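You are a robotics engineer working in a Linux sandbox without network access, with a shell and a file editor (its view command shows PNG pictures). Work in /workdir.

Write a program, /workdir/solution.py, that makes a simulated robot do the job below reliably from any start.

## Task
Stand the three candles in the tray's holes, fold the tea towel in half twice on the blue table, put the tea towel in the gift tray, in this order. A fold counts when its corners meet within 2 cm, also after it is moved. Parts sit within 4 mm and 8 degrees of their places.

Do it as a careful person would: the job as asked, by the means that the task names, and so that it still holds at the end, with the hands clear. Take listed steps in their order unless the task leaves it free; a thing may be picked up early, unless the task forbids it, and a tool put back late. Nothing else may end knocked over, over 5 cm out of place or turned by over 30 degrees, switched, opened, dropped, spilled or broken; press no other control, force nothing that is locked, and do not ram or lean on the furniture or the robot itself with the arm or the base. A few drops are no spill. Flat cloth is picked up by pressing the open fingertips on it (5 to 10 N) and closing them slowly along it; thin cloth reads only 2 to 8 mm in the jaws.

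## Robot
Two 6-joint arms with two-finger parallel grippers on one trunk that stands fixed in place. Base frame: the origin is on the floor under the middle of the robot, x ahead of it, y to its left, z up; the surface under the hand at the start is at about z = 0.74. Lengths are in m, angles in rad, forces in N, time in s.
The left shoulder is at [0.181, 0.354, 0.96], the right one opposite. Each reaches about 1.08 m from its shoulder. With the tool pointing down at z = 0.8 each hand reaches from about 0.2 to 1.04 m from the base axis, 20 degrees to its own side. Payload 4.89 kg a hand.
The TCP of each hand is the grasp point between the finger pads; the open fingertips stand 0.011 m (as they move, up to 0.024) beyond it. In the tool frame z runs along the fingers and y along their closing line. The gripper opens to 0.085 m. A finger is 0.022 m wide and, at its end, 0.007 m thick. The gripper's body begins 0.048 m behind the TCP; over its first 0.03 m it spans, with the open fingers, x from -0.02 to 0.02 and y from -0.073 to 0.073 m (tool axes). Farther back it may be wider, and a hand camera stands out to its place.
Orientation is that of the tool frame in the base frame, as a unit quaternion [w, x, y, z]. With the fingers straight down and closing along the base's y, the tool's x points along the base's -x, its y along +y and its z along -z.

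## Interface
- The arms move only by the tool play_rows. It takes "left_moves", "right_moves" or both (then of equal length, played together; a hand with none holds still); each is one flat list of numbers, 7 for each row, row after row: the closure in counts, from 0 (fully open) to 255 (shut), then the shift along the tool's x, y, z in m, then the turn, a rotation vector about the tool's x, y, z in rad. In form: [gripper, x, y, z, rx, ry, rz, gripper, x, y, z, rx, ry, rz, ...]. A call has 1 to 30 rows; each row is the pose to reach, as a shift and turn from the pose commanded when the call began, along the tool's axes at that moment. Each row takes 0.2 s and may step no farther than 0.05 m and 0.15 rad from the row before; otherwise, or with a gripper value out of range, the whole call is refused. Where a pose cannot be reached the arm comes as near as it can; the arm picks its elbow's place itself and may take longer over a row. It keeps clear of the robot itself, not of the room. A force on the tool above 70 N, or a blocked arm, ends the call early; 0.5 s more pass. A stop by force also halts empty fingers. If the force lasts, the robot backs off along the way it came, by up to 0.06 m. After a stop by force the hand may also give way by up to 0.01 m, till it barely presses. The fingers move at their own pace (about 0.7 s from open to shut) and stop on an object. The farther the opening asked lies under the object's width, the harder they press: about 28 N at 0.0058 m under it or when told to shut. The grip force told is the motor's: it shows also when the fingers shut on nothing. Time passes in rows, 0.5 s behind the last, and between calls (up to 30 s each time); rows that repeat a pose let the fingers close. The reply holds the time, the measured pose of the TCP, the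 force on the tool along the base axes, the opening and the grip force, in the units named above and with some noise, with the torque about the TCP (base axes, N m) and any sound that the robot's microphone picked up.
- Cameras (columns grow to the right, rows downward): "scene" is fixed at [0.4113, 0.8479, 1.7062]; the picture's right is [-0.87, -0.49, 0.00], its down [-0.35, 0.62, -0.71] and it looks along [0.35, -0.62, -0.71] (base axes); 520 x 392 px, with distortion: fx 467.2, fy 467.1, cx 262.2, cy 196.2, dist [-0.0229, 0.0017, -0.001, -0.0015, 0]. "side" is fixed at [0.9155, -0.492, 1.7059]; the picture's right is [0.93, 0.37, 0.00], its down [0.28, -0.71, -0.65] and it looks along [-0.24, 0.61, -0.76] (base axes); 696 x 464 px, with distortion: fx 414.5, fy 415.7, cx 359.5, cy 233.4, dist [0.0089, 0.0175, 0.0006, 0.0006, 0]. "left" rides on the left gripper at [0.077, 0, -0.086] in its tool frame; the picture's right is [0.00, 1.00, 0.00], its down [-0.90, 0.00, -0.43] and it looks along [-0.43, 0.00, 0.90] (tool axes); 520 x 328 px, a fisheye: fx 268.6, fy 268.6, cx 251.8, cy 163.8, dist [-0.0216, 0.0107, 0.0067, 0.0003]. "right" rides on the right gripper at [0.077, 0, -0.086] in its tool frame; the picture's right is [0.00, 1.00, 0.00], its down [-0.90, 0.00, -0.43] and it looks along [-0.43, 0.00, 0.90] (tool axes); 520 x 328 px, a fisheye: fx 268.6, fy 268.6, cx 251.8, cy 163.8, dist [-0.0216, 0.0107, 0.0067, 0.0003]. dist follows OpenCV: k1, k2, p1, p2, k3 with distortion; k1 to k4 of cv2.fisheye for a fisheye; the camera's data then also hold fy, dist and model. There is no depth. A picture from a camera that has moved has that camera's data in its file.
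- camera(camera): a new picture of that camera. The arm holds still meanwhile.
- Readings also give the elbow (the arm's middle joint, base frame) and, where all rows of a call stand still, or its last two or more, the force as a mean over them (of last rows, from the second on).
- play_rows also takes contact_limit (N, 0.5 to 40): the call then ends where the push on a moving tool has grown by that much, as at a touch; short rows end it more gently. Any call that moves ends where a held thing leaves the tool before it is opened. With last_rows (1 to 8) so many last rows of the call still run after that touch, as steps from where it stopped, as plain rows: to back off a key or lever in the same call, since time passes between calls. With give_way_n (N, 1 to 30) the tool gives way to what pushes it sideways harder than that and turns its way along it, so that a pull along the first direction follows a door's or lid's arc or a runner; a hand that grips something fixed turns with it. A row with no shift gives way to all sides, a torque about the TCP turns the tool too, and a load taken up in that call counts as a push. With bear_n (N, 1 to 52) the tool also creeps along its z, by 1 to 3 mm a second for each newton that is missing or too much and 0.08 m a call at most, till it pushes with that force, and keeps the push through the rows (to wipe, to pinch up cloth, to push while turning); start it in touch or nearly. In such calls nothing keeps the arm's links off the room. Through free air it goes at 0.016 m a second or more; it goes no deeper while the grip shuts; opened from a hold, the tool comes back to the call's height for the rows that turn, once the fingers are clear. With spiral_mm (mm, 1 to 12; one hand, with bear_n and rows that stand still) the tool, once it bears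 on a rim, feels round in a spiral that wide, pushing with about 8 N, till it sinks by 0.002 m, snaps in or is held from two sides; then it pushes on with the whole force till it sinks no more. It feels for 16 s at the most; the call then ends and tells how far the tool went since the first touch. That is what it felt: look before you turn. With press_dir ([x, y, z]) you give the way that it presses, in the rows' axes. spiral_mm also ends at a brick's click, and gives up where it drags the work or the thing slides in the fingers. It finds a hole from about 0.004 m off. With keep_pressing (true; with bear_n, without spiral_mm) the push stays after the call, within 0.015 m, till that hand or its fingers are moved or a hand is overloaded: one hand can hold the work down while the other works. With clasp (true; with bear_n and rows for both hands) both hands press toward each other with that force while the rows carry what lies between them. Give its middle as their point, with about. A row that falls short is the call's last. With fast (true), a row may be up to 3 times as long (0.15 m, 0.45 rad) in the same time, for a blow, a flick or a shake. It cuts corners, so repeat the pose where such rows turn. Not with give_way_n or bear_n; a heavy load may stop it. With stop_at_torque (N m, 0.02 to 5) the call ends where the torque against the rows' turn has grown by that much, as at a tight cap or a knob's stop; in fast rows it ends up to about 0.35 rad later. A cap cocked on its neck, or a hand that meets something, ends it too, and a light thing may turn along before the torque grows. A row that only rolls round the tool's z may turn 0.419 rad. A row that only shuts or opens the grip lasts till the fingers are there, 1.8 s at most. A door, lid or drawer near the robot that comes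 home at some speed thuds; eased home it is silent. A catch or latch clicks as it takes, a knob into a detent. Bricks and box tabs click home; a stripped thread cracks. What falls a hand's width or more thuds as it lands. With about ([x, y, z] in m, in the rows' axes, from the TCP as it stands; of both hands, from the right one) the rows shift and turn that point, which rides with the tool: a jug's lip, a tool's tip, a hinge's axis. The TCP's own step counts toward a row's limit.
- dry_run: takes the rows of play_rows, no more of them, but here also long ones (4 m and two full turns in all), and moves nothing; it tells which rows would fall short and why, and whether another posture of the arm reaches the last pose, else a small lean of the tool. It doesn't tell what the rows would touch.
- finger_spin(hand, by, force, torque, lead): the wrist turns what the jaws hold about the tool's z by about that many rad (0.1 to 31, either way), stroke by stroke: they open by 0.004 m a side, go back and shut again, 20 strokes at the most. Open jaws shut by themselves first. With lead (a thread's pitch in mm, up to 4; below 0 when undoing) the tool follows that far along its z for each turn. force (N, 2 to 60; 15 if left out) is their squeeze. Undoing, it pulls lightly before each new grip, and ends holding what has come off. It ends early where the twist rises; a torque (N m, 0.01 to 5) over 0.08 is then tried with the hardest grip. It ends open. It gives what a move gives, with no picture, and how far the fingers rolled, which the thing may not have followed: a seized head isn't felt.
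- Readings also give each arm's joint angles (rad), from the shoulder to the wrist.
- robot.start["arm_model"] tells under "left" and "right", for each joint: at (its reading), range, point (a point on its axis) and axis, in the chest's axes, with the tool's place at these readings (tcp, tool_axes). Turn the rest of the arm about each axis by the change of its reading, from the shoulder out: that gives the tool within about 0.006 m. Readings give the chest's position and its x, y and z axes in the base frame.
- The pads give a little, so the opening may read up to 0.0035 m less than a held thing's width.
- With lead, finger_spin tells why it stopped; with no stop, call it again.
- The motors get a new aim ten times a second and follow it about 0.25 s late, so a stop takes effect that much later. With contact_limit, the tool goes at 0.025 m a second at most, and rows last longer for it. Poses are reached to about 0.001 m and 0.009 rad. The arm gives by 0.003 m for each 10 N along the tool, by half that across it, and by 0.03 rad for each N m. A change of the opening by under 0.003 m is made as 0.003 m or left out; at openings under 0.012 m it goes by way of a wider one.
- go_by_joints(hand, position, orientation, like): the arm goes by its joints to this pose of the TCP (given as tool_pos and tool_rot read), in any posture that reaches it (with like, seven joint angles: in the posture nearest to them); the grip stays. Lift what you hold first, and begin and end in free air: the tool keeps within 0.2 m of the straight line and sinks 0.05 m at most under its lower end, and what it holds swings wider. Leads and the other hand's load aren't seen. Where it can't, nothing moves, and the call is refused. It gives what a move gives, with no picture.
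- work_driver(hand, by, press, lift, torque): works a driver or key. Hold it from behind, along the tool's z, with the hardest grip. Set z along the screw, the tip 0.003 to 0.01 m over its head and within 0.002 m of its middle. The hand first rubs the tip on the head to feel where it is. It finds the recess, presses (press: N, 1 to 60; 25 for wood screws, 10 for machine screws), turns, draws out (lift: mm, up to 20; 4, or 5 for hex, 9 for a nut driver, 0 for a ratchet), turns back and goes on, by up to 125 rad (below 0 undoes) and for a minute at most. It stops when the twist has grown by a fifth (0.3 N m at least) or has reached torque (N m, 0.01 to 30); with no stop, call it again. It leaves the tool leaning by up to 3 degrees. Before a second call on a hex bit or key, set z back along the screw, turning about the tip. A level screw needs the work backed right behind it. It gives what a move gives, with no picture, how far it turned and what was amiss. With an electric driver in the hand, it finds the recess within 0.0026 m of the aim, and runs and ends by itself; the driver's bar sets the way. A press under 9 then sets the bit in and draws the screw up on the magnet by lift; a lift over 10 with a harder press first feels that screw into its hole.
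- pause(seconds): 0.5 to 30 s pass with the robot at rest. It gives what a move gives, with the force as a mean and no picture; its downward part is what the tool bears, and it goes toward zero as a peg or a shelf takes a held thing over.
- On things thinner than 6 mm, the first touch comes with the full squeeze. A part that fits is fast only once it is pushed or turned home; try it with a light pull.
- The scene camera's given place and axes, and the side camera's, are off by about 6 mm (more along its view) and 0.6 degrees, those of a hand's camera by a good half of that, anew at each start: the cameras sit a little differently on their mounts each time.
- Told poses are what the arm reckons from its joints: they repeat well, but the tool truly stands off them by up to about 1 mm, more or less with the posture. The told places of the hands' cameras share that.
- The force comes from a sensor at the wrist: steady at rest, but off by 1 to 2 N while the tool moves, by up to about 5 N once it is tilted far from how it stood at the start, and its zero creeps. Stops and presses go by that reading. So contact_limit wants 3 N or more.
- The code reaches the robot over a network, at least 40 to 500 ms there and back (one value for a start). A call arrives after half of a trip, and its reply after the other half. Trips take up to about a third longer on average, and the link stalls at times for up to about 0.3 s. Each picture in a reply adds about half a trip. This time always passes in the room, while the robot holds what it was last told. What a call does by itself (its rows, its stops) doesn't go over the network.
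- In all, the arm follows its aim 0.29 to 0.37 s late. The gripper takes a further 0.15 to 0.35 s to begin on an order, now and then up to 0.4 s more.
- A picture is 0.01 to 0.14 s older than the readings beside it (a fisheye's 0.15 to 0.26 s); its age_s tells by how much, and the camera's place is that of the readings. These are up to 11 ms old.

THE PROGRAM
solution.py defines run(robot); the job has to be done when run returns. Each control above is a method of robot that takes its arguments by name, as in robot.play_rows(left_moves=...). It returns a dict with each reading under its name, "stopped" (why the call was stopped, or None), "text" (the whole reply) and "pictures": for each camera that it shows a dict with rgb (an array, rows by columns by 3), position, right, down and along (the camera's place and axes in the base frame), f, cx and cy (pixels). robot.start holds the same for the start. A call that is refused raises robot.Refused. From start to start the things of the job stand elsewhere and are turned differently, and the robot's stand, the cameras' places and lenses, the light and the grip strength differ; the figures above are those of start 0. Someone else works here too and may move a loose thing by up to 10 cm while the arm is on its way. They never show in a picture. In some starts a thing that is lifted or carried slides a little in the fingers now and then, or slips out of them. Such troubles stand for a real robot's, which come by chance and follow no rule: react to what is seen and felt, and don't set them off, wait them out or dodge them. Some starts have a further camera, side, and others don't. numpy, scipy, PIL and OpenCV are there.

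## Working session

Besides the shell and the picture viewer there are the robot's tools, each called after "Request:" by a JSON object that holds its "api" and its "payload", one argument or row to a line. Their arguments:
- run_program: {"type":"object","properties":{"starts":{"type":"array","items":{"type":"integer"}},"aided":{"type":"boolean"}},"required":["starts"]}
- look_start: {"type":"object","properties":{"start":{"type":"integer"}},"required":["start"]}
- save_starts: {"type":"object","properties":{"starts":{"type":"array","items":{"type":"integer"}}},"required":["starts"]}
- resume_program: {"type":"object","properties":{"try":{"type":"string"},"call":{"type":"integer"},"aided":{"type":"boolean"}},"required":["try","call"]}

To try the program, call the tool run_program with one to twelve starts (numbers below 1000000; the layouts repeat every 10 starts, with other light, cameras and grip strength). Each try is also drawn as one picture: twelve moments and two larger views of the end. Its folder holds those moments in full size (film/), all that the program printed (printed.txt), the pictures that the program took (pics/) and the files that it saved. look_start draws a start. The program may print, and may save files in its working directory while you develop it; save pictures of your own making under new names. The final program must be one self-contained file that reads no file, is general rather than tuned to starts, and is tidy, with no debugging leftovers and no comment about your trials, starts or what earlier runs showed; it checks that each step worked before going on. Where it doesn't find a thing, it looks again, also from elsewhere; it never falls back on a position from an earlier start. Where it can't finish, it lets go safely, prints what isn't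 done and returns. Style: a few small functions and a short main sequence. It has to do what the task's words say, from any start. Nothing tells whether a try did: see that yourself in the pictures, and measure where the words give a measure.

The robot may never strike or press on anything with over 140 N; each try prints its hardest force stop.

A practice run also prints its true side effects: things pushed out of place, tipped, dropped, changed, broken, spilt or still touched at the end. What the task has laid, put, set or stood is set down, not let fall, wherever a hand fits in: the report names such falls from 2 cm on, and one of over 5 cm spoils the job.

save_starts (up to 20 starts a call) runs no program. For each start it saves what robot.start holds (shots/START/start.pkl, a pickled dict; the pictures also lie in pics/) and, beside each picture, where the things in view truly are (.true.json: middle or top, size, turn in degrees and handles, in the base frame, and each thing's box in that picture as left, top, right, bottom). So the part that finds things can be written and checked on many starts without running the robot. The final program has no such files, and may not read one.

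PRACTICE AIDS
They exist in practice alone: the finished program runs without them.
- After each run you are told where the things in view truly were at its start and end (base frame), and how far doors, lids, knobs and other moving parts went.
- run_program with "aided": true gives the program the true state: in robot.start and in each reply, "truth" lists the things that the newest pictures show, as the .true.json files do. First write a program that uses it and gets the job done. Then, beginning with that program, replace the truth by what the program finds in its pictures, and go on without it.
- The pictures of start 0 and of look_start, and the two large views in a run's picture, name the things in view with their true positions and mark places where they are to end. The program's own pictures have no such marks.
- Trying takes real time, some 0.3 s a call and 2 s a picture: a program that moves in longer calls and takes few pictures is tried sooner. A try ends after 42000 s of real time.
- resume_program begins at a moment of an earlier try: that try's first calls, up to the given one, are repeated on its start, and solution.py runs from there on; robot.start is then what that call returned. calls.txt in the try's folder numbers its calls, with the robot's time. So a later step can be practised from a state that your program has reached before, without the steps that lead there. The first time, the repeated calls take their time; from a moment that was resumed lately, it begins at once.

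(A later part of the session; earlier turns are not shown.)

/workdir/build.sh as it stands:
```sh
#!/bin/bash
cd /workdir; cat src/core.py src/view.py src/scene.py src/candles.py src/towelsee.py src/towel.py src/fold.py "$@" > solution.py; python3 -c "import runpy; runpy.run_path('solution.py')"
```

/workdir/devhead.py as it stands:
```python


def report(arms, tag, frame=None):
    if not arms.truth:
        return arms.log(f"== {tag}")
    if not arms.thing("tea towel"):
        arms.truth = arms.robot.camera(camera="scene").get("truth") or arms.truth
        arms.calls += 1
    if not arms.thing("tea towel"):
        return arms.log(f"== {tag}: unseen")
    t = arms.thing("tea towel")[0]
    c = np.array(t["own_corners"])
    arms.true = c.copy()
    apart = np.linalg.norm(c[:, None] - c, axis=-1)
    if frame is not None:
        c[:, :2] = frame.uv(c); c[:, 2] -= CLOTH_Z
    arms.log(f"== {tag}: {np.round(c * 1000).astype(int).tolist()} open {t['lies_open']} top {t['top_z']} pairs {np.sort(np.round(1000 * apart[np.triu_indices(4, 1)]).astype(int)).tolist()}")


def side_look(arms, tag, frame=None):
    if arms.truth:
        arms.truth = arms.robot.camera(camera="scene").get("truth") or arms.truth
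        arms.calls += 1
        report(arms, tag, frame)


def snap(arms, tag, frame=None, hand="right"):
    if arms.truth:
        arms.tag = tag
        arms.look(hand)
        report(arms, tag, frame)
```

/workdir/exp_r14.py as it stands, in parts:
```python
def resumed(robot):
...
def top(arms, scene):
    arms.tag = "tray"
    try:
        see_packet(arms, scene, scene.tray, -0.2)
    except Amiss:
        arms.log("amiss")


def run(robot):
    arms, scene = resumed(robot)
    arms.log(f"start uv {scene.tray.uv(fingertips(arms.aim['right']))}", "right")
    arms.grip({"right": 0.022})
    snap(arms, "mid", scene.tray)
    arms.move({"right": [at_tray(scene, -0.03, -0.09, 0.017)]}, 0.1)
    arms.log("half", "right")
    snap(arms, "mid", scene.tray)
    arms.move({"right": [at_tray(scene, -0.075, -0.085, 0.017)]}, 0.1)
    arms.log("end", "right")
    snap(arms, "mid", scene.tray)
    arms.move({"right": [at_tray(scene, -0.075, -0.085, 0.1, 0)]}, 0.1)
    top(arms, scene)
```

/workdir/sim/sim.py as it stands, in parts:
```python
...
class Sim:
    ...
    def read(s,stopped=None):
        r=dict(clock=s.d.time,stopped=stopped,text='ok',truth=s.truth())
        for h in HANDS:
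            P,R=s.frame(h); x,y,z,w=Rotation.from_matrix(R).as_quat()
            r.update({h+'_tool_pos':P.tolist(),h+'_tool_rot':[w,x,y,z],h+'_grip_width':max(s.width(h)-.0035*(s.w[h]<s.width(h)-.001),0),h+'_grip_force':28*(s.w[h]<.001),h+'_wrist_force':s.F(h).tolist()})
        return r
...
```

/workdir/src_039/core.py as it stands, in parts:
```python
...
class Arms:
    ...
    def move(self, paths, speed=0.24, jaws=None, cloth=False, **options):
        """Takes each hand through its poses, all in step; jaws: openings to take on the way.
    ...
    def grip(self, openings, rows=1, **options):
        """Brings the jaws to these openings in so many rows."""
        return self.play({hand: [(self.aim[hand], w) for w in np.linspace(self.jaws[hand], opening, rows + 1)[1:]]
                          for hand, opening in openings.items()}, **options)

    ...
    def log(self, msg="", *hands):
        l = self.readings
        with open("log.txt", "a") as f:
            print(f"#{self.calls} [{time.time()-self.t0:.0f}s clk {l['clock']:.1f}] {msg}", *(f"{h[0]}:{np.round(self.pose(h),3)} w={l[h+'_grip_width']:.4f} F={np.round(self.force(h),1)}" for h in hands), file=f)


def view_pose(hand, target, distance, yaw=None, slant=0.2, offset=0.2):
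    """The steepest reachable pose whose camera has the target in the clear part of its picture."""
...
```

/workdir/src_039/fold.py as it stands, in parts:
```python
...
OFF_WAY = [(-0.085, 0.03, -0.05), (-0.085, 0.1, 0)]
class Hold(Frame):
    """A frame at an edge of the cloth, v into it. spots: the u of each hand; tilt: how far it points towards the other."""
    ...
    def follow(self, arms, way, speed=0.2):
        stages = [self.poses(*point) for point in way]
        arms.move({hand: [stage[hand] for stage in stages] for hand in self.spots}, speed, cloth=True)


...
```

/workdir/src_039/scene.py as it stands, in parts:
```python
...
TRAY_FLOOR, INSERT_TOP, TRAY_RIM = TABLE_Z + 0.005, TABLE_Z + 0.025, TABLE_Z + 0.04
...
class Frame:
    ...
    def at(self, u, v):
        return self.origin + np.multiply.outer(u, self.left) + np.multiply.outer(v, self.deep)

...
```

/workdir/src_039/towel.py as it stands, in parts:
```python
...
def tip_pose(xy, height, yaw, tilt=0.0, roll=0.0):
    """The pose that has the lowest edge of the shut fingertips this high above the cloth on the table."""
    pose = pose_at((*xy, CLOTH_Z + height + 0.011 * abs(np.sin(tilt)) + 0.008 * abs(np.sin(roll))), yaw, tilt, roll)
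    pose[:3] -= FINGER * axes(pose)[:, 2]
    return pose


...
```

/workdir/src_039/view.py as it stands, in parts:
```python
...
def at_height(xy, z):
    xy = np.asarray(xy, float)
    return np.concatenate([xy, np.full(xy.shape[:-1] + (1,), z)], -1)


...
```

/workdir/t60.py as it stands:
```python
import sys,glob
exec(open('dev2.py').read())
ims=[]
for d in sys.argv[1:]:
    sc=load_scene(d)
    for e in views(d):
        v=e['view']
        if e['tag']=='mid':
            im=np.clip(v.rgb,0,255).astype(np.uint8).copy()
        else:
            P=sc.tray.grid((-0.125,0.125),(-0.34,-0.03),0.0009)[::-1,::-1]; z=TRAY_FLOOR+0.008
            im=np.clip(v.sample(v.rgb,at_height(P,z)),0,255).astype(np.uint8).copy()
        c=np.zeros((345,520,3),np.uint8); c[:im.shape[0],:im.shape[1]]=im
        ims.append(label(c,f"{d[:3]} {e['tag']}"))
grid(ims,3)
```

View /workdir/pics/m.png

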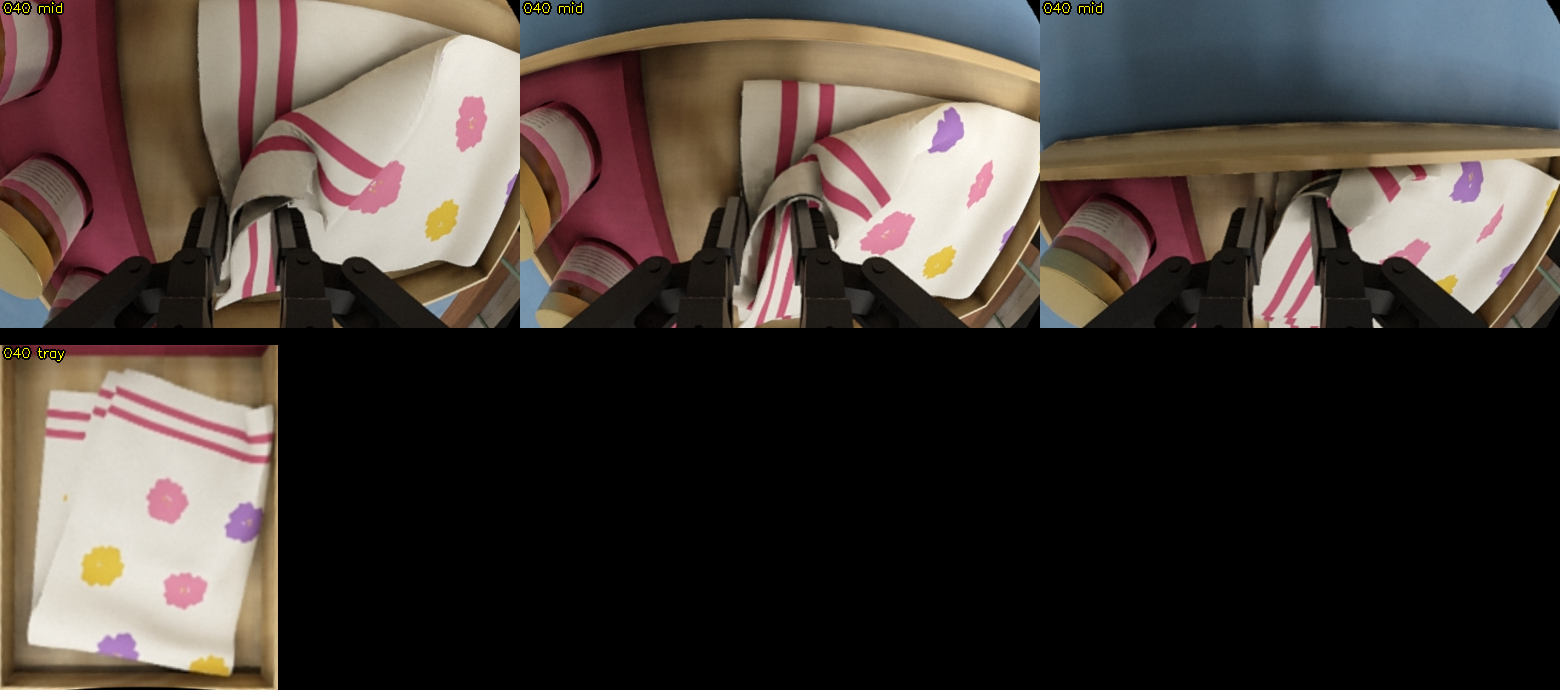

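```bash
cd /workdir && for d in runs/039_*; do echo $d; grep -E "== (slid|held|tray)|nipped [0-9]+N r" $d/log.txt | cut -c1-170; done; ls runs/039_start189/film runs/039_start189/pics | head -30; ls sim; sed -n 1,60p sim/sim.py
```

```text
runs/039_start180
#196 [3556s clk 439.2] == slid: [[86, -25, -10], [79, -10, 15], [82, -19, 11], [82, -25, 11]] open 0.26 top 0.76 pairs [6, 10, 16, 21, 22, 30]
#201 [3639s clk 453.0] nipped 41N r:[ 0.614  0.111  0.766  1.565  0.009 -0.901] w=0.0044 F=[ 1.5 -0.9  0. ]
#205 [3862s clk 464.2] == held: [[82, -82, 47], [71, -66, 19], [76, -65, 29], [74, -65, 31]] open 0.24 top 0.788 pairs [3, 11, 12, 25, 25, 34]
#209 [3969s clk 472.2] == tray: [[84, -58, 15], [77, -58, 5], [80, -55, 6], [79, -53, 7]] open 0.25 top 0.786 pairs [2, 4, 6, 10, 11, 12]
runs/039_start181
#242 [5432s clk 648.7] == slid: [[-68, -33, -12], [-93, -4, 7], [-91, -1, 8], [-90, -23, 0]] open 0.27 top 0.761 pairs [3, 20, 23, 27, 43, 44]
#247 [5541s clk 669.3] nipped 11N r:[ 0.586 -0.211  0.764  0.784  0.005 -0.899] w=0.0048 F=[ 4.2 -0.4  1.3]
#251 [5685s clk 682.8] == held: [[-68, -91, 50], [-89, -78, 17], [-90, -79, 15], [-18, -129, 19]] open 0.24 top 0.792 pairs [2, 41, 43, 70, 87, 88]
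#255 [5743s clk 690.7] == tray: [[-65, -52, 7], [-92, -77, 10], [-91, -77, 8], [-15, -130, 9]] open 0.25 top 0.777 pairs [2, 36, 37, 92, 93, 94]
runs/039_start182
#222 [4733s clk 563.8] == slid: [[87, -14, 8], [75, -25, -9], [86, -15, -15], [83, 11, 24]] open 0.26 top 0.765 pairs [16, 23, 24, 30, 47, 49]
#227 [4816s clk 579.5] nipped 22N r:[ 0.566  0.008  0.765  1.566  0.007 -0.903] w=0.0046 F=[-2.2 -1.2  2.7]
#231 [5012s clk 591.7] == held: [[86, -79, 31], [73, -100, 50], [77, -114, 43], [77, -74, 5]] open 0.23 top 0.791 pairs [16, 28, 31, 38, 52, 55]
#235 [5111s clk 600.3] == tray: [[87, -69, 13], [72, -55, 19], [81, -69, 26], [87, -71, 5]] open 0.25 top 0.781 pairs [8, 14, 18, 21, 22, 26]
runs/039_start183
#288 [4265s clk 574.6] == slid: [[82, -21, 1], [86, 5, 4], [88, 7, 5], [94, -5, 0]] open 0.27 top 0.763 pairs [3, 13, 14, 21, 27, 30]
#293 [4338s clk 587.4] nipped 43N r:[ 0.564  0.071  0.765  1.563  0.004 -0.905] w=0.0024 F=[ 0.9 -0.8  1.6]
runs/039_start184
#149 [2225s clk 321.7] == slid: [[90, -24, -5], [86, -14, 4], [86, -8, 6], [80, -18, -8]] open 0.25 top 0.775 pairs [6, 12, 14, 14, 18, 20]
#154 [2322s clk 335.8] nipped 30N r:[ 0.666  0.006  0.766  1.573  0.008 -0.905] w=0.0046 F=[-0.1  2.8  3.4]
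#158 [2561s clk 347.6] == held: [[85, -76, 33], [82, -76, 23], [84, -77, 19], [74, -85, 36]] open 0.24 top 0.801 pairs [5, 10, 14, 15, 18, 21]
#162 [2626s clk 354.7] == tray: [[88, -66, 8], [85, -72, 7], [84, -73, 5], [79, -71, 15]] open 0.26 top 0.776 pairs [2, 7, 9, 10, 11, 12]
#300 [5680s clk 680.2] == slid: [[89, -18, 10], [86, -14, -12], [89, -24, -4], [86, -15, 8]] open 0.26 top 0.779 pairs [5, 13, 15, 15, 20, 23]
#305 [5752s clk 694.7] nipped 30N r:[ 0.665  0.006  0.766  1.576  0.002 -0.899] w=0.0046 F=[0.2 2.4 3.3]
#309 [5918s clk 706.4] == held: [[83, -69, 33], [66, -130, 23], [81, -76, 40], [79, -74, 32]] open 0.23 top 0.79 pairs [6, 8, 10, 58, 59, 64]
#313 [5975s clk 714.7] == tray: [[87, -56, 5], [78, -78, 29], [88, -59, 8], [86, -60, 7]] open 0.25 top 0.79 pairs [2, 4, 5, 30, 30, 34]
runs/039_start185
#268 [5501s clk 627.1] == slid: [[87, -16, 7], [84, -23, 3], [87, -16, -11], [85, -12, 10]] open 0.25 top 0.789 pairs [5, 9, 13, 16, 18, 21]
#273 [5556s clk 642.0] nipped 35N r:[ 0.566  0.013  0.766  1.564  0.008 -0.897] w=0.0044 F=[-0.4  0.5  3. ]
#277 [5693s clk 654.0] == held: [[81, -70, 29], [77, -72, 32], [83, -96, 41], [79, -68, 25]] open 0.22 top 0.788 pairs [5, 5, 8, 26, 29, 32]
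#281 [5772s clk 662.6] == tray: [[86, -62, 6], [82, -60, 9], [84, -68, 16], [84, -62, 5]] open 0.24 top 0.788 pairs [2, 5, 5, 11, 12, 13]
runs/039_start186
#213 [3706s clk 443.1] == slid: [[-85, -18, 4], [-86, -20, -6], [-88, -19, -9], [-84, -9, 5]] open 0.27 top 0.759 pairs [4, 9, 10, 14, 16, 18]
#218 [3798s clk 457.1] nipped 33N r:[ 0.565 -0.008  0.766  1.577  0.    -0.911] w=0.0044 F=[ 0.8 -0.6  2.9]
#222 [4055s clk 470.0] == held: [[-79, -67, 32], [-82, -71, 37], [-84, -73, 36], [-79, -72, 24]] open 0.24 top 0.784 pairs [3, 7, 9, 9, 13, 13]
#226 [4129s clk 477.1] == tray: [[-82, -57, 6], [-83, -57, 8], [-85, -62, 11], [-81, -62, 5]] open 0.26 top 0.78 pairs [2, 5, 6, 6, 7, 8]
#358 [6828s clk 796.6] == slid: [[-83, -10, 11], [-70, -25, -6], [-86, -25, -6], [-88, -18, 4]] open 0.27 top 0.769 pairs [12, 12, 16, 21, 23, 26]
#363 [6881s clk 809.8] nipped 33N r:[ 0.566 -0.009  0.765  1.575  0.004 -0.905] w=0.0044 F=[1.5 0.8 2.8]
#367 [7009s clk 821.8] == held: [[-79, -69, 24], [-63, -80, 40], [-81, -69, 40], [-84, -72, 31]] open 0.24 top 0.789 pairs [9, 10, 16, 21, 24, 25]
#371 [7057s clk 829.7] == tray: [[-81, -61, 5], [-62, -61, 10], [-84, -54, 11], [-86, -58, 7]] open 0.26 top 0.781 pairs [6, 6, 10, 20, 23, 24]
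runs/039_start187
#157 [2534s clk 313.1] == slid: [[-83, -13, 5], [-90, -19, -8], [-87, -21, -8], [-86, -16, 3]] open 0.26 top 0.76 pairs [4, 5, 12, 12, 16, 16]
#162 [2615s clk 325.9] nipped 22N r:[ 0.616 -0.016  0.765  1.577 -0.003 -0.901] w=0.0045 F=[2.  1.6 2.8]
#166 [2841s clk 337.6] == held: [[-79, -71, 27], [-85, -75, 33], [-83, -73, 38], [-81, -72, 28]] open 0.24 top 0.785 pairs [2, 6, 7, 9, 10, 12]
#170 [2938s clk 345.4] == tray: [[-80, -58, 5], [-87, -63, 11], [-84, -55, 12], [-83, -58, 8]] open 0.26 top 0.771 pairs [4, 5, 7, 9, 9, 10]
#338 [6634s clk 764.5] == slid: [[-90, -22, -9], [-84, -16, 10], [-84, -26, 3], [-85, -25, -12]] open 0.27 top 0.769 pairs [7, 12, 14, 15, 21, 24]
#343 [6687s clk 777.6] nipped 21N r:[ 0.616 -0.016  0.765  1.565  0.009 -0.901] w=0.0045 F=[2.9 0.8 3.5]
#347 [6803s clk 789.4] == held: [[-87, -94, 47], [-78, -68, 29], [-79, -68, 40], [-82, -94, 46]] open 0.22 top 0.789 pairs [5, 11, 27, 28, 31, 33]
#351 [6847s clk 796.7] == tray: [[-87, -61, 16], [-82, -58, 5], [-83, -55, 12], [-84, -57, 18]] open 0.25 top 0.78 pairs [5, 6, 8, 8, 12, 13]
runs/039_start188
#245 [4518s clk 568.1] == slid: [[93, -25, -6], [78, -1, 15], [85, -19, 7], [86, -26, 7]] open 0.26 top 0.758 pairs [7, 15, 16, 21, 27, 35]
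#250 [4578s clk 582.6] nipped 25N r:[ 0.616  0.066  0.764  1.571  0.    -0.902] w=0.0044 F=[0.8 0.4 0.8]
#254 [4735s clk 594.1] == held: [[85, -94, 50], [72, -74, 13], [82, -75, 36], [79, -76, 39]] open 0.24 top 0.791 pairs [4, 22, 24, 25, 27, 44]
#258 [4823s clk 602.5] == tray: [[86, -59, 19], [73, -68, 5], [84, -57, 17], [82, -55, 18]] open 0.25 top 0.778 pairs [3, 3, 6, 20, 20, 21]
runs/039_start189
#161 [2517s clk 327.4] == slid: [[91, -19, -7], [89, -3, 4], [89, -10, 2], [83, -24, 4]] open 0.26 top 0.762 pairs [7, 13, 14, 15, 20, 22]
#166 [2662s clk 347.3] nipped 4N r:[ 0.564  0.068  0.765  1.57  -0.001 -0.903] w=0.0056 F=[1.4 1.2 3.4]
#170 [2909s clk 358.7] == held: [[87, -83, 38], [87, -75, 19], [87, -79, 24], [77, -71, 32]] open 0.24 top 0.785 pairs [6, 15, 15, 17, 17, 21]
#174 [2970s clk 365.5] == tray: [[89, -69, 10], [89, -73, 5], [89, -73, 7], [80, -62, 5]] open 0.25 top 0.78 pairs [2, 5, 6, 12, 14, 14]
#322 [6408s clk 744.7] == slid: [[88, -15, 6], [87, -24, 0], [91, -19, -7], [78, 0, 18]] open 0.27 top 0.759 pairs [9, 11, 14, 22, 31, 34]
#327 [6493s clk 759.8] nipped 39N r:[ 0.564  0.068  0.765  1.565  0.006 -0.898] w=0.0040 F=[ 2.  -0.2  5. ]
#331 [6636s clk 770.9] == held: [[83, -68, 27], [78, -68, 31], [85, -78, 36], [71, -71, 10]] open 0.24 top 0.785 pairs [6, 13, 14, 21, 22, 30]
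#335 [6695s clk 778.3] == tray: [[86, -58, 6], [83, -55, 7], [87, -64, 12], [82, -61, 5]] open 0.26 top 0.781 pairs [4, 5, 6, 9, 9, 11]
runs/039_start191
#159 [2460s clk 336.1] == slid: [[-83, -18, 5], [-90, -3, 0], [-85, -24, -7], [-86, -19, 4]] open 0.26 top 0.769 pairs [3, 12, 14, 17, 17, 22]
#164 [2559s clk 351.9] nipped 21N r:[ 0.585 -0.212  0.764  0.78  -0.001 -0.901] w=0.0045 F=[ 0.5 -1.4 -0.8]
#168 [2786s clk 364.5] == held: [[-79, -70, 28], [-26, -144, 16], [-82, -77, 42], [-78, -70, 33]] open 0.24 top 0.783 pairs [5, 12, 16, 91, 91, 92]
#172 [2875s clk 372.3] == tray: [[-81, -60, 5], [-26, -143, 9], [-83, -55, 13], [-82, -57, 5]] open 0.26 top 0.776 pairs [3, 8, 10, 100, 103, 105]
runs/039_start201
#222 [4682s clk 534.0] == slid: [[-85, -16, 2], [-85, -22, -1], [-91, -14, -1], [-80, -6, 4]] open 0.27 top 0.763 pairs [7, 7, 10, 11, 14, 18]
#227 [4765s clk 550.0] nipped 31N r:[ 0.594 -0.203  0.766  0.787 -0.003 -0.904] w=0.0043 F=[ 2.5 -2.2  5.1]
#231 [4937s clk 562.7] == held: [[-80, -69, 32], [-81, -69, 35], [-88, -77, 28], [-77, -73, 24]] open 0.24 top 0.787 pairs [3, 9, 12, 12, 13, 13]
#235 [5015s clk 570.6] == tray: [[-84, -56, 9], [-83, -54, 11], [-89, -67, 10], [-79, -62, 7]] open 0.26 top 0.779 pairs [3, 7, 9, 11, 12, 14]
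runs/039_start189/film:
00_0s.png
01_36s.png
02_62s.png
03_100s.png
04_155s.png
05_203s.png
06_284s.png
07_347s.png
08_479s.png
09_666s.png
10_745s.png
11_804s.png

runs/039_start189/pics:
000_left.json
000_left.png
000_right.json
000_right.png
000_scene.json
000_scene.png
000_side.json
000_side.png
002_left.json
002_left.png
003_right.json
003_right.png
006_right.json
006_right.png
008_right.json
MUJOCO_LOG.TXT
a.txt
b.txt
c.txt
run.sh
s0.py
s1.py
s2.py
s3.py
s4.py
s5.py
s6.py
s7.py
sim.py
"""My own rough model of the towel and two free-flying grippers, behind the robot's interface (dev only)."""
import mujoco, numpy as np, time, sys, os, pickle, cv2, copy
from scipy.spatial.transform import Rotation
from scipy import ndimage, spatial
L,W=0.494,0.354
import warnings; warnings.simplefilter("ignore")
def _warn(m):
    if "unstable" in m: print(m,flush=True); os._exit(1)
mujoco.set_mju_user_warning(_warn)
HANDS=('left','right')
PAR=dict(nx=19,ny=14,dt=.002,young=1e4,mu_c=.4,mu_t=.7,mu_p=1.1,mass=.05,it=40,damp=2e-4,patch=4,solver='CG',cone='elliptic',imp=3,rad=.001)
LENS={k:v for k,v in pickle.load(open('/workdir/shots/0/start.pkl','rb'))['pictures']['left'].items() if k!='rgb'}
class Refused(Exception): pass
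def build(p,table,tray):
    nx,ny=p['nx'],p['ny']; X,Y=np.meshgrid(np.linspace(-L/2,L/2,nx),np.linspace(-W/2,W/2,ny),indexing='ij'); rest=np.c_[X.ravel(),Y.ravel(),0*X.ravel()]
    idx=np.arange(nx*ny).reshape(nx,ny)
    def tris(i,j):
        a,b,c,d=idx[i,j],idx[i+1,j],idx[i+1,j+1],idx[i,j+1]
        return [(a,b,c),(a,c,d)] if (i+j)%2==0 or p.get('uni') else [(a,b,d),(b,c,d)]
    T=[t for i in range(nx-1) for j in range(ny-1) for t in tris(i,j)]
    mv=p['mass']/nx/ny; sol='solref="0.004 1" solimp="0.98 0.999 0.001"'
    bodies=''.join(f'<body name="v{k}" pos="{x} {y} 0"><inertial pos="0 0 0" mass="{mv}" diaginertia="1e-9 1e-9 1e-9"/>'+''.join(f'<joint type="slide" axis="{a}" damping="{p["damp"]}"/>' for a in('1 0 0','0 1 0','0 0 1'))+f'<geom size="{p["rad"]}" contype="2" conaffinity="0" friction="0.01" {sol}/></body>' for k,(x,y,z) in enumerate(rest))
    def flex(name,ts,inner):
        vs=sorted({v for t in ts for v in t}); at={v:k for k,v in enumerate(vs)}
        return f'<flex name="{name}" dim="2" radius="{p["rad"]}" body="{" ".join(f"v{v}" for v in vs)}" vertex="{"0 0 0 "*len(vs)}" element="{" ".join(str(at[v]) for t in ts for v in t)}">{inner}</flex>'
    fl=flex('c',T,f'<contact contype="0" conaffinity="0" selfcollide="none" internal="false"/><elasticity young="{p["young"]}" poisson="0" thickness="1e-3" elastic2d="bend"/>')
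    s=p['patch']
    for i0 in range(0,nx-1,s):
        for j0 in range(0,ny-1,s):
            fl+=flex(f'p{i0}_{j0}',[t for i in range(i0,min(i0+s,nx-1)) for j in range(j0,min(j0+s,ny-1)) for t in tris(i,j)],f'<contact contype="1" conaffinity="1" selfcollide="auto" internal="false" friction="{p["mu_c"]}" {sol}/>')
    def box(f,u,v,z,su,sv,sz,edge=False):
        x,y=f.at(u,v); s=f'<geom type="box" pos="{x} {y} {z}" size="{sv} {su} {sz}" euler="0 0 {f.yaw}" contype="0" conaffinity="6" friction="{p["mu_t"]}" {sol}/>'
        return s
    def cap(f,a,b,z,r):
        return f'<geom type="capsule" size="{r}" fromto="{" ".join(map(str,[*f.at(*a),z-r,*f.at(*b),z-r]))}" contype="0" conaffinity="1" friction="{p["mu_t"]}" {sol}/>'
    world=box(table,0,.34,.72,.64,.34,.02)+box(table,0,.006,.72,.64,.006,.02).replace(chr(34)+"6"+chr(34),chr(34)+"1"+chr(34))
    world+=box(tray,0,-.144,.7425,.118,.19,.0025)+box(tray,0,0,.7525,.115,.043,.0125)
    for u in(-.115,.115): world+=box(tray,u,-.144,.76,.003,.19,.02)+cap(tray,(u,-.334),(u,.046),.78,.003)
    for v in(-.331,.043): world+=box(tray,0,v,.76,.118,.003,.02)+cap(tray,(-.118,v),(.118,v),.78,.003)
    hands=acts=eqs=''
    for h in HANDS:
        hands+=f'<body name="{h}" gravcomp="1"><inertial pos="0 0 0" mass="1" diaginertia=".005 .005 .005"/>'+''.join(f'<joint name="{h}{k}" type="{t}" axis="{a}" damping="{dm}"/>' for k,(t,a,dm) in enumerate([('slide','1 0 0',160),('slide','0 1 0',160),('slide','0 0 1',120),('hinge','0 0 1',.8),('hinge','1 0 0',.8),('hinge','0 1 0',.8)]))
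        acts+=''.join(f'<position joint="{h}{k}" kp="{kp}"/>' for k,kp in enumerate([6666,6666,3333,33,33,33]))
        for s in(1,-1):
            hands+=f'<body name="{h}f{s}" gravcomp="1"><inertial pos="0 0 0" mass=".2" diaginertia="1e-4 1e-4 1e-4"/><joint name="{h}y{s}" type="slide" axis="0 {s} 0" damping="60" range="0 .044" solreflimit="0.004 1"/><joint name="{h}z{s}" type="slide" axis="0 0 1" damping="10"/><geom type="box" size=".011 .0035 .02" pos="0 {s*.0035} .0045" contype="4" conaffinity="1" friction="{p["mu_p"]}" {sol}/><geom type="box" size=".011 .0035 .02" pos="0 {s*.0035} .0045" contype="0" conaffinity="0"/></body>'
            acts+=f'<position joint="{h}y{s}" kp="9000" forcerange="-28 28"/>'
            eqs+=f'<joint joint1="{h}z{s}" joint2="{h}y{s}" polycoef="0 0 -6.8 0 0" {sol}/>'
        eqs+=f'<joint joint1="{h}y1" joint2="{h}y-1" {sol}/>'; hands+='</body>'
    xml=f'''<mujoco><compiler angle="radian" autolimits="true"/><option timestep="{p['dt']}" integrator="{p.get('integ','Euler')}" solver="{p['solver']}" iterations="{p['it']}" tolerance="1e-10" jacobian="sparse" cone="{p['cone']}" impratio="{p['imp']}"><flag island="disable" eulerdamp="disable"/></option><size memory="200M"/>
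<worldbody>{world}{bodies}{hands}</worldbody><deformable>{fl}</deformable><equality><flex flex="c" {sol}/>{eqs}</equality><actuator>{acts}</actuator></mujoco>'''
    return mujoco.MjModel.from_xml_string(xml),rest,np.array(T)
def texture(nu,nv):
    x,y=np.meshgrid(np.linspace(-L/2,L/2,nu),np.linspace(-W/2,W/2,nv),indexing='ij'); c=np.zeros((nu,nv,3))+(228,228,220)
    rng=np.random.default_rng(1)
    for i,a in enumerate(np.linspace(-.15,.15,5)):
        for j,b in enumerate(np.linspace(-.115,.115,4)):
            c[np.hypot(x-a-rng.uniform(-.01,.01),y-b-rng.uniform(-.008,.008))<.018]=[(220,120,150),(150,95,190),(215,175,50)][(i+j)%3]
    for s in(.021,.038): c[np.abs(L/2-np.abs(x)-s)<.0035]=(200,80,110)
    return c
TEX=texture(620,444)
```

```bash
cd /workdir && python3 - <<'EOF'
s=open('exp_r14.py').read()
open('exp_base.py','w').write(s[:s.index('def run(robot)')]+'''def tip(arms, scene, u, v, height, yaw=np.pi / 2, tilt=0.0, roll=0.1):
    return tip_pose(scene.tray.at(u, v), height, scene.tray.yaw + yaw, tilt, roll)


def let_go(arms, scene):
    arms.grip({"right": 0.022})
    Hold(scene.tray, {"right": 0.016}).follow(arms, OFF_WAY, 0.1)
''')
EOF
cat > exp_r15.py <<'EOF'


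def run(robot):
    arms, scene = resumed(robot)
    snap(arms, "mid", scene.tray)
    arms.move({"right": [tip(arms, scene, 0.016, -0.095, 0.03, np.pi / 2 + 0.6)]})
    snap(arms, "mid", scene.tray)
    arms.move({"right": [tip(arms, scene, 0.016, -0.095, 0.03, np.pi / 2 + 1.2)]})
    snap(arms, "mid", scene.tray)
    arms.move({"right": [tip(arms, scene, 0.016, -0.095, 0.017)]})
    snap(arms, "mid", scene.tray)
    let_go(arms, scene)
    top(arms, scene)
EOF
./build.sh scenes.py devhead.py exp_base.py exp_r15.py
```

```text
(no output)
```

Request:
{"api": "resume_program", "payload": {
  "try": "039_start189",
  "call": 170,
  "aided": true
}}

```text
start 189: the program ran to its end; ended at 373 s after 12 calls; force stops 0; side effects: none; picture: runs/041_start189/film.png
truly, at the start (base frame, m): amber candle middle [0.64, 0.277, 0.775], turned 176.0 degrees; amber candle middle [1.047, 0.446, 0.775], turned -91.0 degrees; amber candle middle [0.898, 0.38, 0.775], turned 147.0 degrees; tea towel middle [0.75, 0.089, 0.763], its own corners [[0.891, 0.159, 0.741], [0.775, 0.043, 0.741], [0.642, 0.102, 0.741], [0.65, 0.223, 0.741]], 27% lying open; blue table top [0.93, 0.07, 0.74], turned -90.0 degrees; gift tray top [0.775, -0.265, 0.745], turned -90.0 degrees
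truly, at the end (base frame, m): amber candle middle [0.962, -0.339, 0.78], turned 131.0 degrees; amber candle middle [0.962, -0.191, 0.78], turned -136.0 degrees; amber candle middle [0.962, -0.265, 0.78], turned 101.0 degrees; tea towel middle [0.779, -0.267, 0.751], its own corners [[0.883, -0.187, 0.759], [0.883, -0.169, 0.746], [0.883, -0.172, 0.749], [0.887, -0.19, 0.748]], 25% lying open; blue table top [0.93, 0.07, 0.74], turned -90.0 degrees; gift tray top [0.776, -0.264, 0.745], turned -90.0 degrees; gift tray middle [0.816, -0.264, 0.76], turned -90.0 degrees
```

```bash
cd /workdir && cat runs/041_start189/log.txt && python3 t60.py 041_start189
```

```text
#1 [2s clk 359.9] == mid: [[90, -80, 38], [90, -73, 18], [90, -77, 24], [80, -69, 32]] open 0.24 top 0.784 pairs [7, 14, 15, 16, 18, 21]
#3 [30s clk 361.8] == mid: [[72, -113, 62], [77, -76, 30], [77, -85, 38], [75, -95, 48]] open 0.23 top 0.803 pairs [12, 14, 23, 26, 37, 49]
#5 [56s clk 363.7] == mid: [[47, -143, 67], [61, -81, 40], [48, -101, 52], [58, -130, 57]] open 0.22 top 0.808 pairs [20, 27, 31, 45, 52, 69]
#7 [103s clk 366.3] == mid: [[63, -101, 60], [86, -76, 28], [85, -76, 30], [76, -75, 32]] open 0.24 top 0.801 pairs [2, 9, 11, 40, 45, 47]
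#11 [140s clk 373.0] == tray: [[80, -72, 18], [98, -72, 5], [95, -72, 8], [77, -68, 7]] open 0.25 top 0.781 pairs [4, 12, 18, 18, 21, 22]
#11 [140s clk 373.0] PACKET box 255 x 189 fill 0.918 middle [  -9. -178.]
```

View /workdir/pics/m.png

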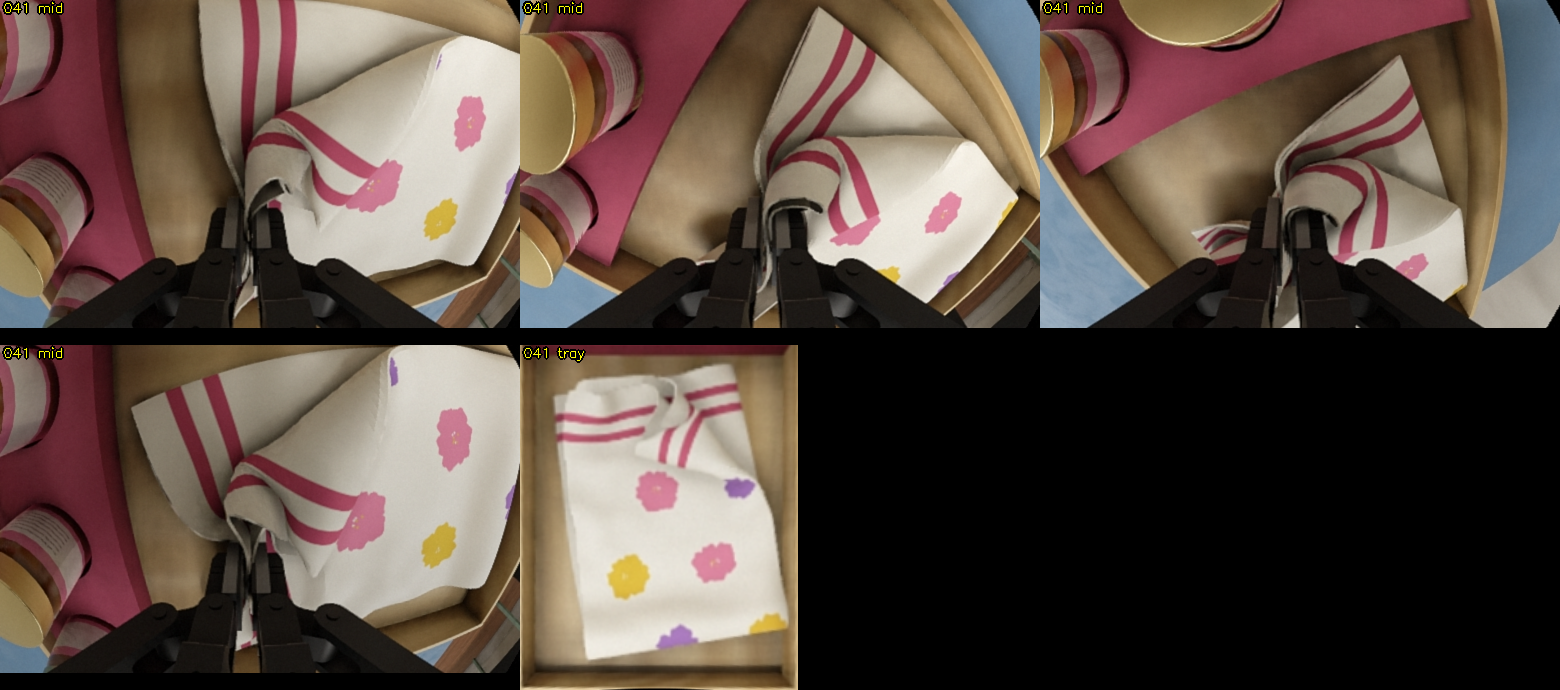

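```bash
cd /workdir && cat > exp_r16.py <<'EOF'


def peek(arms, scene, yaw, slant, distance=0.2):
    target = at_height(scene.tray.at(0, -0.12), TRAY_FLOOR + 0.015)
    pose = view_pose("right", target, distance, scene.tray.yaw + yaw, slant, 0.0)
    arms.log(f"peek {pose}")
    arms.move({"right": [pose]})
    snap(arms, "mid", scene.tray)


def run(robot):
    arms, scene = resumed(robot)
    let_go(arms, scene)
    arms.move({"right": [tip(arms, scene, 0, -0.16, 0.1, 0.0, 0, 0)]}, jaws={"right": 0.06})
    peek(arms, scene, 0.0, 0.9)
    peek(arms, scene, -0.9, 0.9)
    d = np.array([-0.88, 0.47]); t = np.array([0.031, -0.134])
    yaw = np.radians(28)
    at = lambda s, h, roll=-0.4: tip(arms, scene, *(t + s * d), h, yaw, 0, roll)
    arms.move({"right": [at(-0.025, 0.08), at(-0.025, 0.05)]}, jaws={"right": 0})
    arms.move({"right": [at(-0.025, 0.0145), at(0.02, 0.0145)]}, 0.1)
    snap(arms, "mid", scene.tray)
    arms.move({"right": [at(0.04, 0.022), at(0.06, 0.04)]}, 0.1)
    snap(arms, "mid", scene.tray)
    arms.move({"right": [at(0.085, 0.045), at(0.115, 0.04)]}, 0.1)
    snap(arms, "mid", scene.tray)
    arms.move({"right": [at(0.115, 0.1)]})
    top(arms, scene)
EOF
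./build.sh scenes.py devhead.py exp_base.py exp_r16.py
```

```text
(no output)
```

Request:
{"api": "resume_program", "payload": {
  "try": "039_start189",
  "call": 170,
  "aided": true
}}

```text
start 189: the program ran to its end; ended at 383 s after 18 calls; force stops 0; side effects: none; picture: runs/042_start189/film.png
truly, at the start (base frame, m): amber candle middle [0.64, 0.277, 0.775], turned 176.0 degrees; amber candle middle [1.047, 0.446, 0.775], turned -91.0 degrees; amber candle middle [0.898, 0.38, 0.775], turned 147.0 degrees; tea towel middle [0.75, 0.089, 0.763], its own corners [[0.891, 0.159, 0.741], [0.775, 0.043, 0.741], [0.642, 0.102, 0.741], [0.65, 0.223, 0.741]], 27% lying open; blue table top [0.93, 0.07, 0.74], turned -90.0 degrees; gift tray top [0.775, -0.265, 0.745], turned -90.0 degrees
truly, at the end (base frame, m): amber candle middle [0.962, -0.339, 0.78], turned 131.0 degrees; amber candle middle [0.962, -0.191, 0.78], turned -136.0 degrees; amber candle middle [0.962, -0.265, 0.78], turned 101.0 degrees; tea towel middle [0.767, -0.255, 0.75], its own corners [[0.888, -0.175, 0.752], [0.884, -0.175, 0.746], [0.884, -0.175, 0.748], [0.895, -0.183, 0.746]], 25% lying open; blue table top [0.93, 0.07, 0.74], turned -90.0 degrees; gift tray top [0.776, -0.264, 0.745], turned -90.0 degrees; gift tray middle [0.816, -0.264, 0.76], turned -90.0 degrees
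```

```bash
cd /workdir && cat runs/042_start189/log.txt && python3 t60.py 042_start189
```

```text
#3 [37s clk 366.0] peek [ 0.7936 -0.267   0.8912  0.      0.9     0.    ]
#5 [44s clk 368.1] == mid: [[92, -67, 10], [92, -71, 5], [92, -71, 7], [83, -60, 5]] open 0.25 top 0.78 pairs [2, 5, 6, 12, 14, 14]
#5 [44s clk 368.1] peek [ 0.8092 -0.2345  0.8912 -0.9     0.9     0.    ]
#7 [52s clk 370.4] == mid: [[92, -67, 10], [92, -71, 5], [92, -71, 7], [83, -60, 5]] open 0.25 top 0.78 pairs [2, 5, 6, 12, 14, 14]
#10 [71s clk 376.4] == mid: [[92, -67, 10], [92, -71, 5], [92, -71, 7], [83, -60, 5]] open 0.25 top 0.78 pairs [2, 5, 6, 12, 14, 14]
#12 [86s clk 378.0] == mid: [[92, -67, 11], [93, -71, 5], [92, -71, 7], [84, -60, 5]] open 0.25 top 0.78 pairs [2, 6, 7, 12, 14, 14]
#14 [97s clk 379.6] == mid: [[92, -67, 11], [92, -71, 5], [92, -71, 7], [84, -60, 5]] open 0.25 top 0.78 pairs [2, 6, 7, 12, 14, 14]
#17 [106s clk 383.2] == tray: [[92, -67, 11], [92, -71, 5], [92, -71, 7], [84, -60, 5]] open 0.25 top 0.78 pairs [2, 6, 7, 12, 14, 14]
#17 [106s clk 383.2] PACKET box 260 x 188 fill 0.926 middle [   8. -192.]
```

View /workdir/pics/m.png

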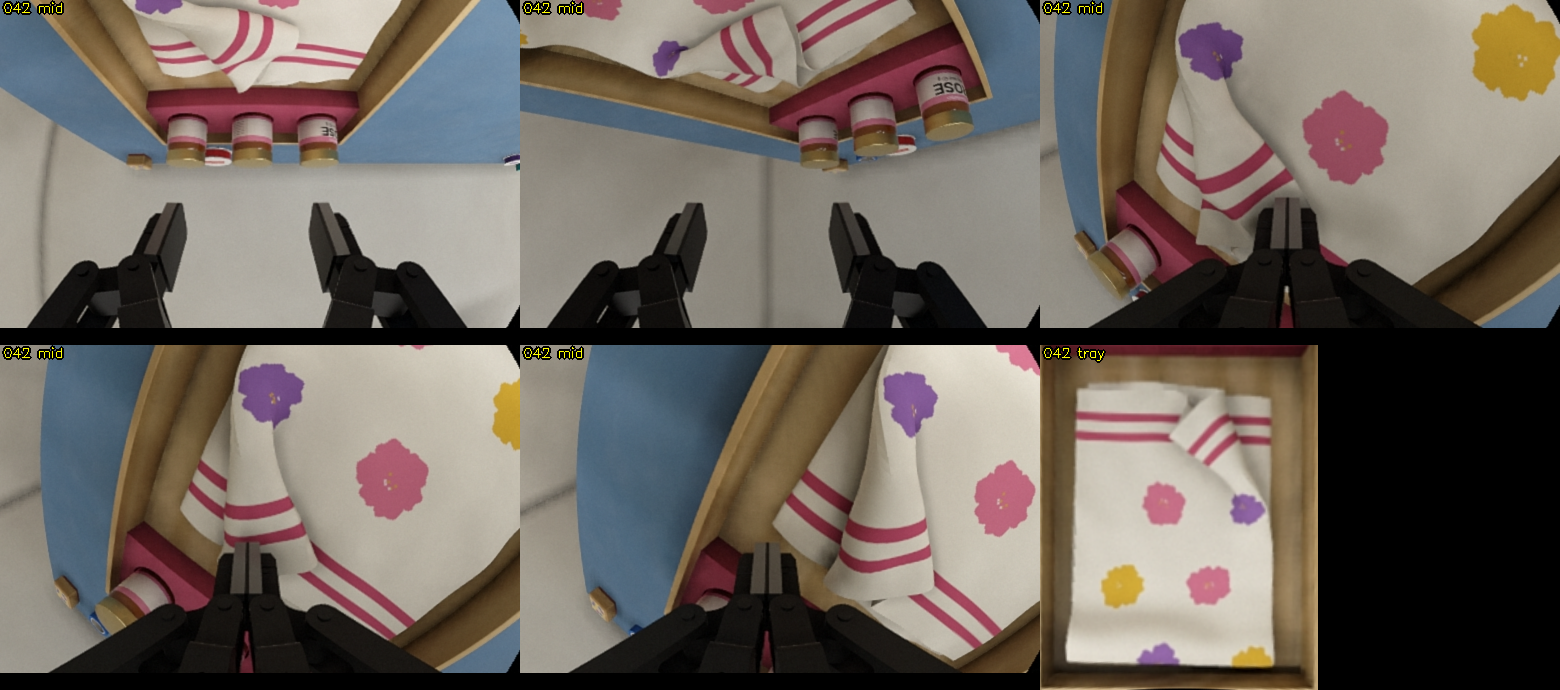

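```bash
cd /workdir && cat > exp_r17.py <<'EOF'


def run(robot):
    arms, scene = resumed(robot)
    let_go(arms, scene)
    d = np.array([-0.88, 0.47]); t = np.array([0.031, -0.14])
    yaw = np.radians(28)
    at = lambda s, h, roll=0: tip(arms, scene, *(t + s * d), h, yaw, 0, roll)
    H = 0.02
    arms.move({"right": [at(-0.025, 0.08), at(-0.025, 0.05)]}, jaws={"right": 0})
    arms.move({"right": [at(-0.025, H), at(0.05, H)]}, 0.1)
    snap(arms, "mid", scene.tray)
    arms.move({"right": [at(0.08, H)]}, 0.1)
    snap(arms, "mid", scene.tray)
    arms.move({"right": [at(0.105, H)]}, 0.1)
    snap(arms, "mid", scene.tray)
    arms.move({"right": [at(0.13, H)]}, 0.1)
    snap(arms, "mid", scene.tray)
    arms.move({"right": [at(0.13, 0.1)]})
    top(arms, scene)
EOF
./build.sh scenes.py devhead.py exp_base.py exp_r17.py
```

```text
(no output)
```

Request:
{"api": "resume_program", "payload": {
  "try": "039_start189",
  "call": 170,
  "aided": true
}}

```text
start 189: the program ran to its end; ended at 375 s after 15 calls; force stops 0; side effects: none; picture: runs/043_start189/film.png
truly, at the start (base frame, m): amber candle middle [0.64, 0.277, 0.775], turned 176.0 degrees; amber candle middle [1.047, 0.446, 0.775], turned -91.0 degrees; amber candle middle [0.898, 0.38, 0.775], turned 147.0 degrees; tea towel middle [0.75, 0.089, 0.763], its own corners [[0.891, 0.159, 0.741], [0.775, 0.043, 0.741], [0.642, 0.102, 0.741], [0.65, 0.223, 0.741]], 27% lying open; blue table top [0.93, 0.07, 0.74], turned -90.0 degrees; gift tray top [0.775, -0.265, 0.745], turned -90.0 degrees
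truly, at the end (base frame, m): amber candle middle [0.962, -0.339, 0.78], turned 131.0 degrees; amber candle middle [0.962, -0.191, 0.78], turned -136.0 degrees; amber candle middle [0.962, -0.265, 0.78], turned 101.0 degrees; tea towel middle [0.768, -0.257, 0.749], its own corners [[0.888, -0.176, 0.752], [0.884, -0.174, 0.746], [0.884, -0.175, 0.748], [0.895, -0.182, 0.746]], 26% lying open; blue table top [0.93, 0.07, 0.74], turned -90.0 degrees; gift tray top [0.776, -0.264, 0.745], turned -90.0 degrees; gift tray middle [0.816, -0.264, 0.76], turned -90.0 degrees
```

```bash
cd /workdir && cat runs/043_start189/log.txt && python3 t60.py 043_start189
```

```text
#5 [47s clk 367.5] == mid: [[91, -67, 10], [92, -71, 5], [92, -71, 7], [83, -60, 5]] open 0.25 top 0.775 pairs [2, 5, 6, 12, 14, 14]
#7 [61s clk 368.8] == mid: [[90, -66, 11], [92, -71, 5], [92, -71, 7], [84, -60, 5]] open 0.26 top 0.771 pairs [2, 7, 8, 10, 14, 14]
#9 [73s clk 370.1] == mid: [[91, -67, 11], [93, -71, 5], [92, -71, 7], [84, -60, 5]] open 0.26 top 0.771 pairs [2, 6, 7, 12, 14, 14]
#11 [88s clk 371.3] == mid: [[91, -67, 11], [93, -71, 5], [92, -71, 7], [85, -60, 5]] open 0.26 top 0.771 pairs [2, 6, 7, 11, 13, 14]
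#14 [100s clk 374.5] == tray: [[91, -67, 11], [93, -71, 5], [92, -71, 7], [85, -60, 5]] open 0.26 top 0.771 pairs [2, 6, 7, 11, 13, 14]
#14 [100s clk 374.5] PACKET box 260 x 188 fill 0.946 middle [   6. -192.]
```

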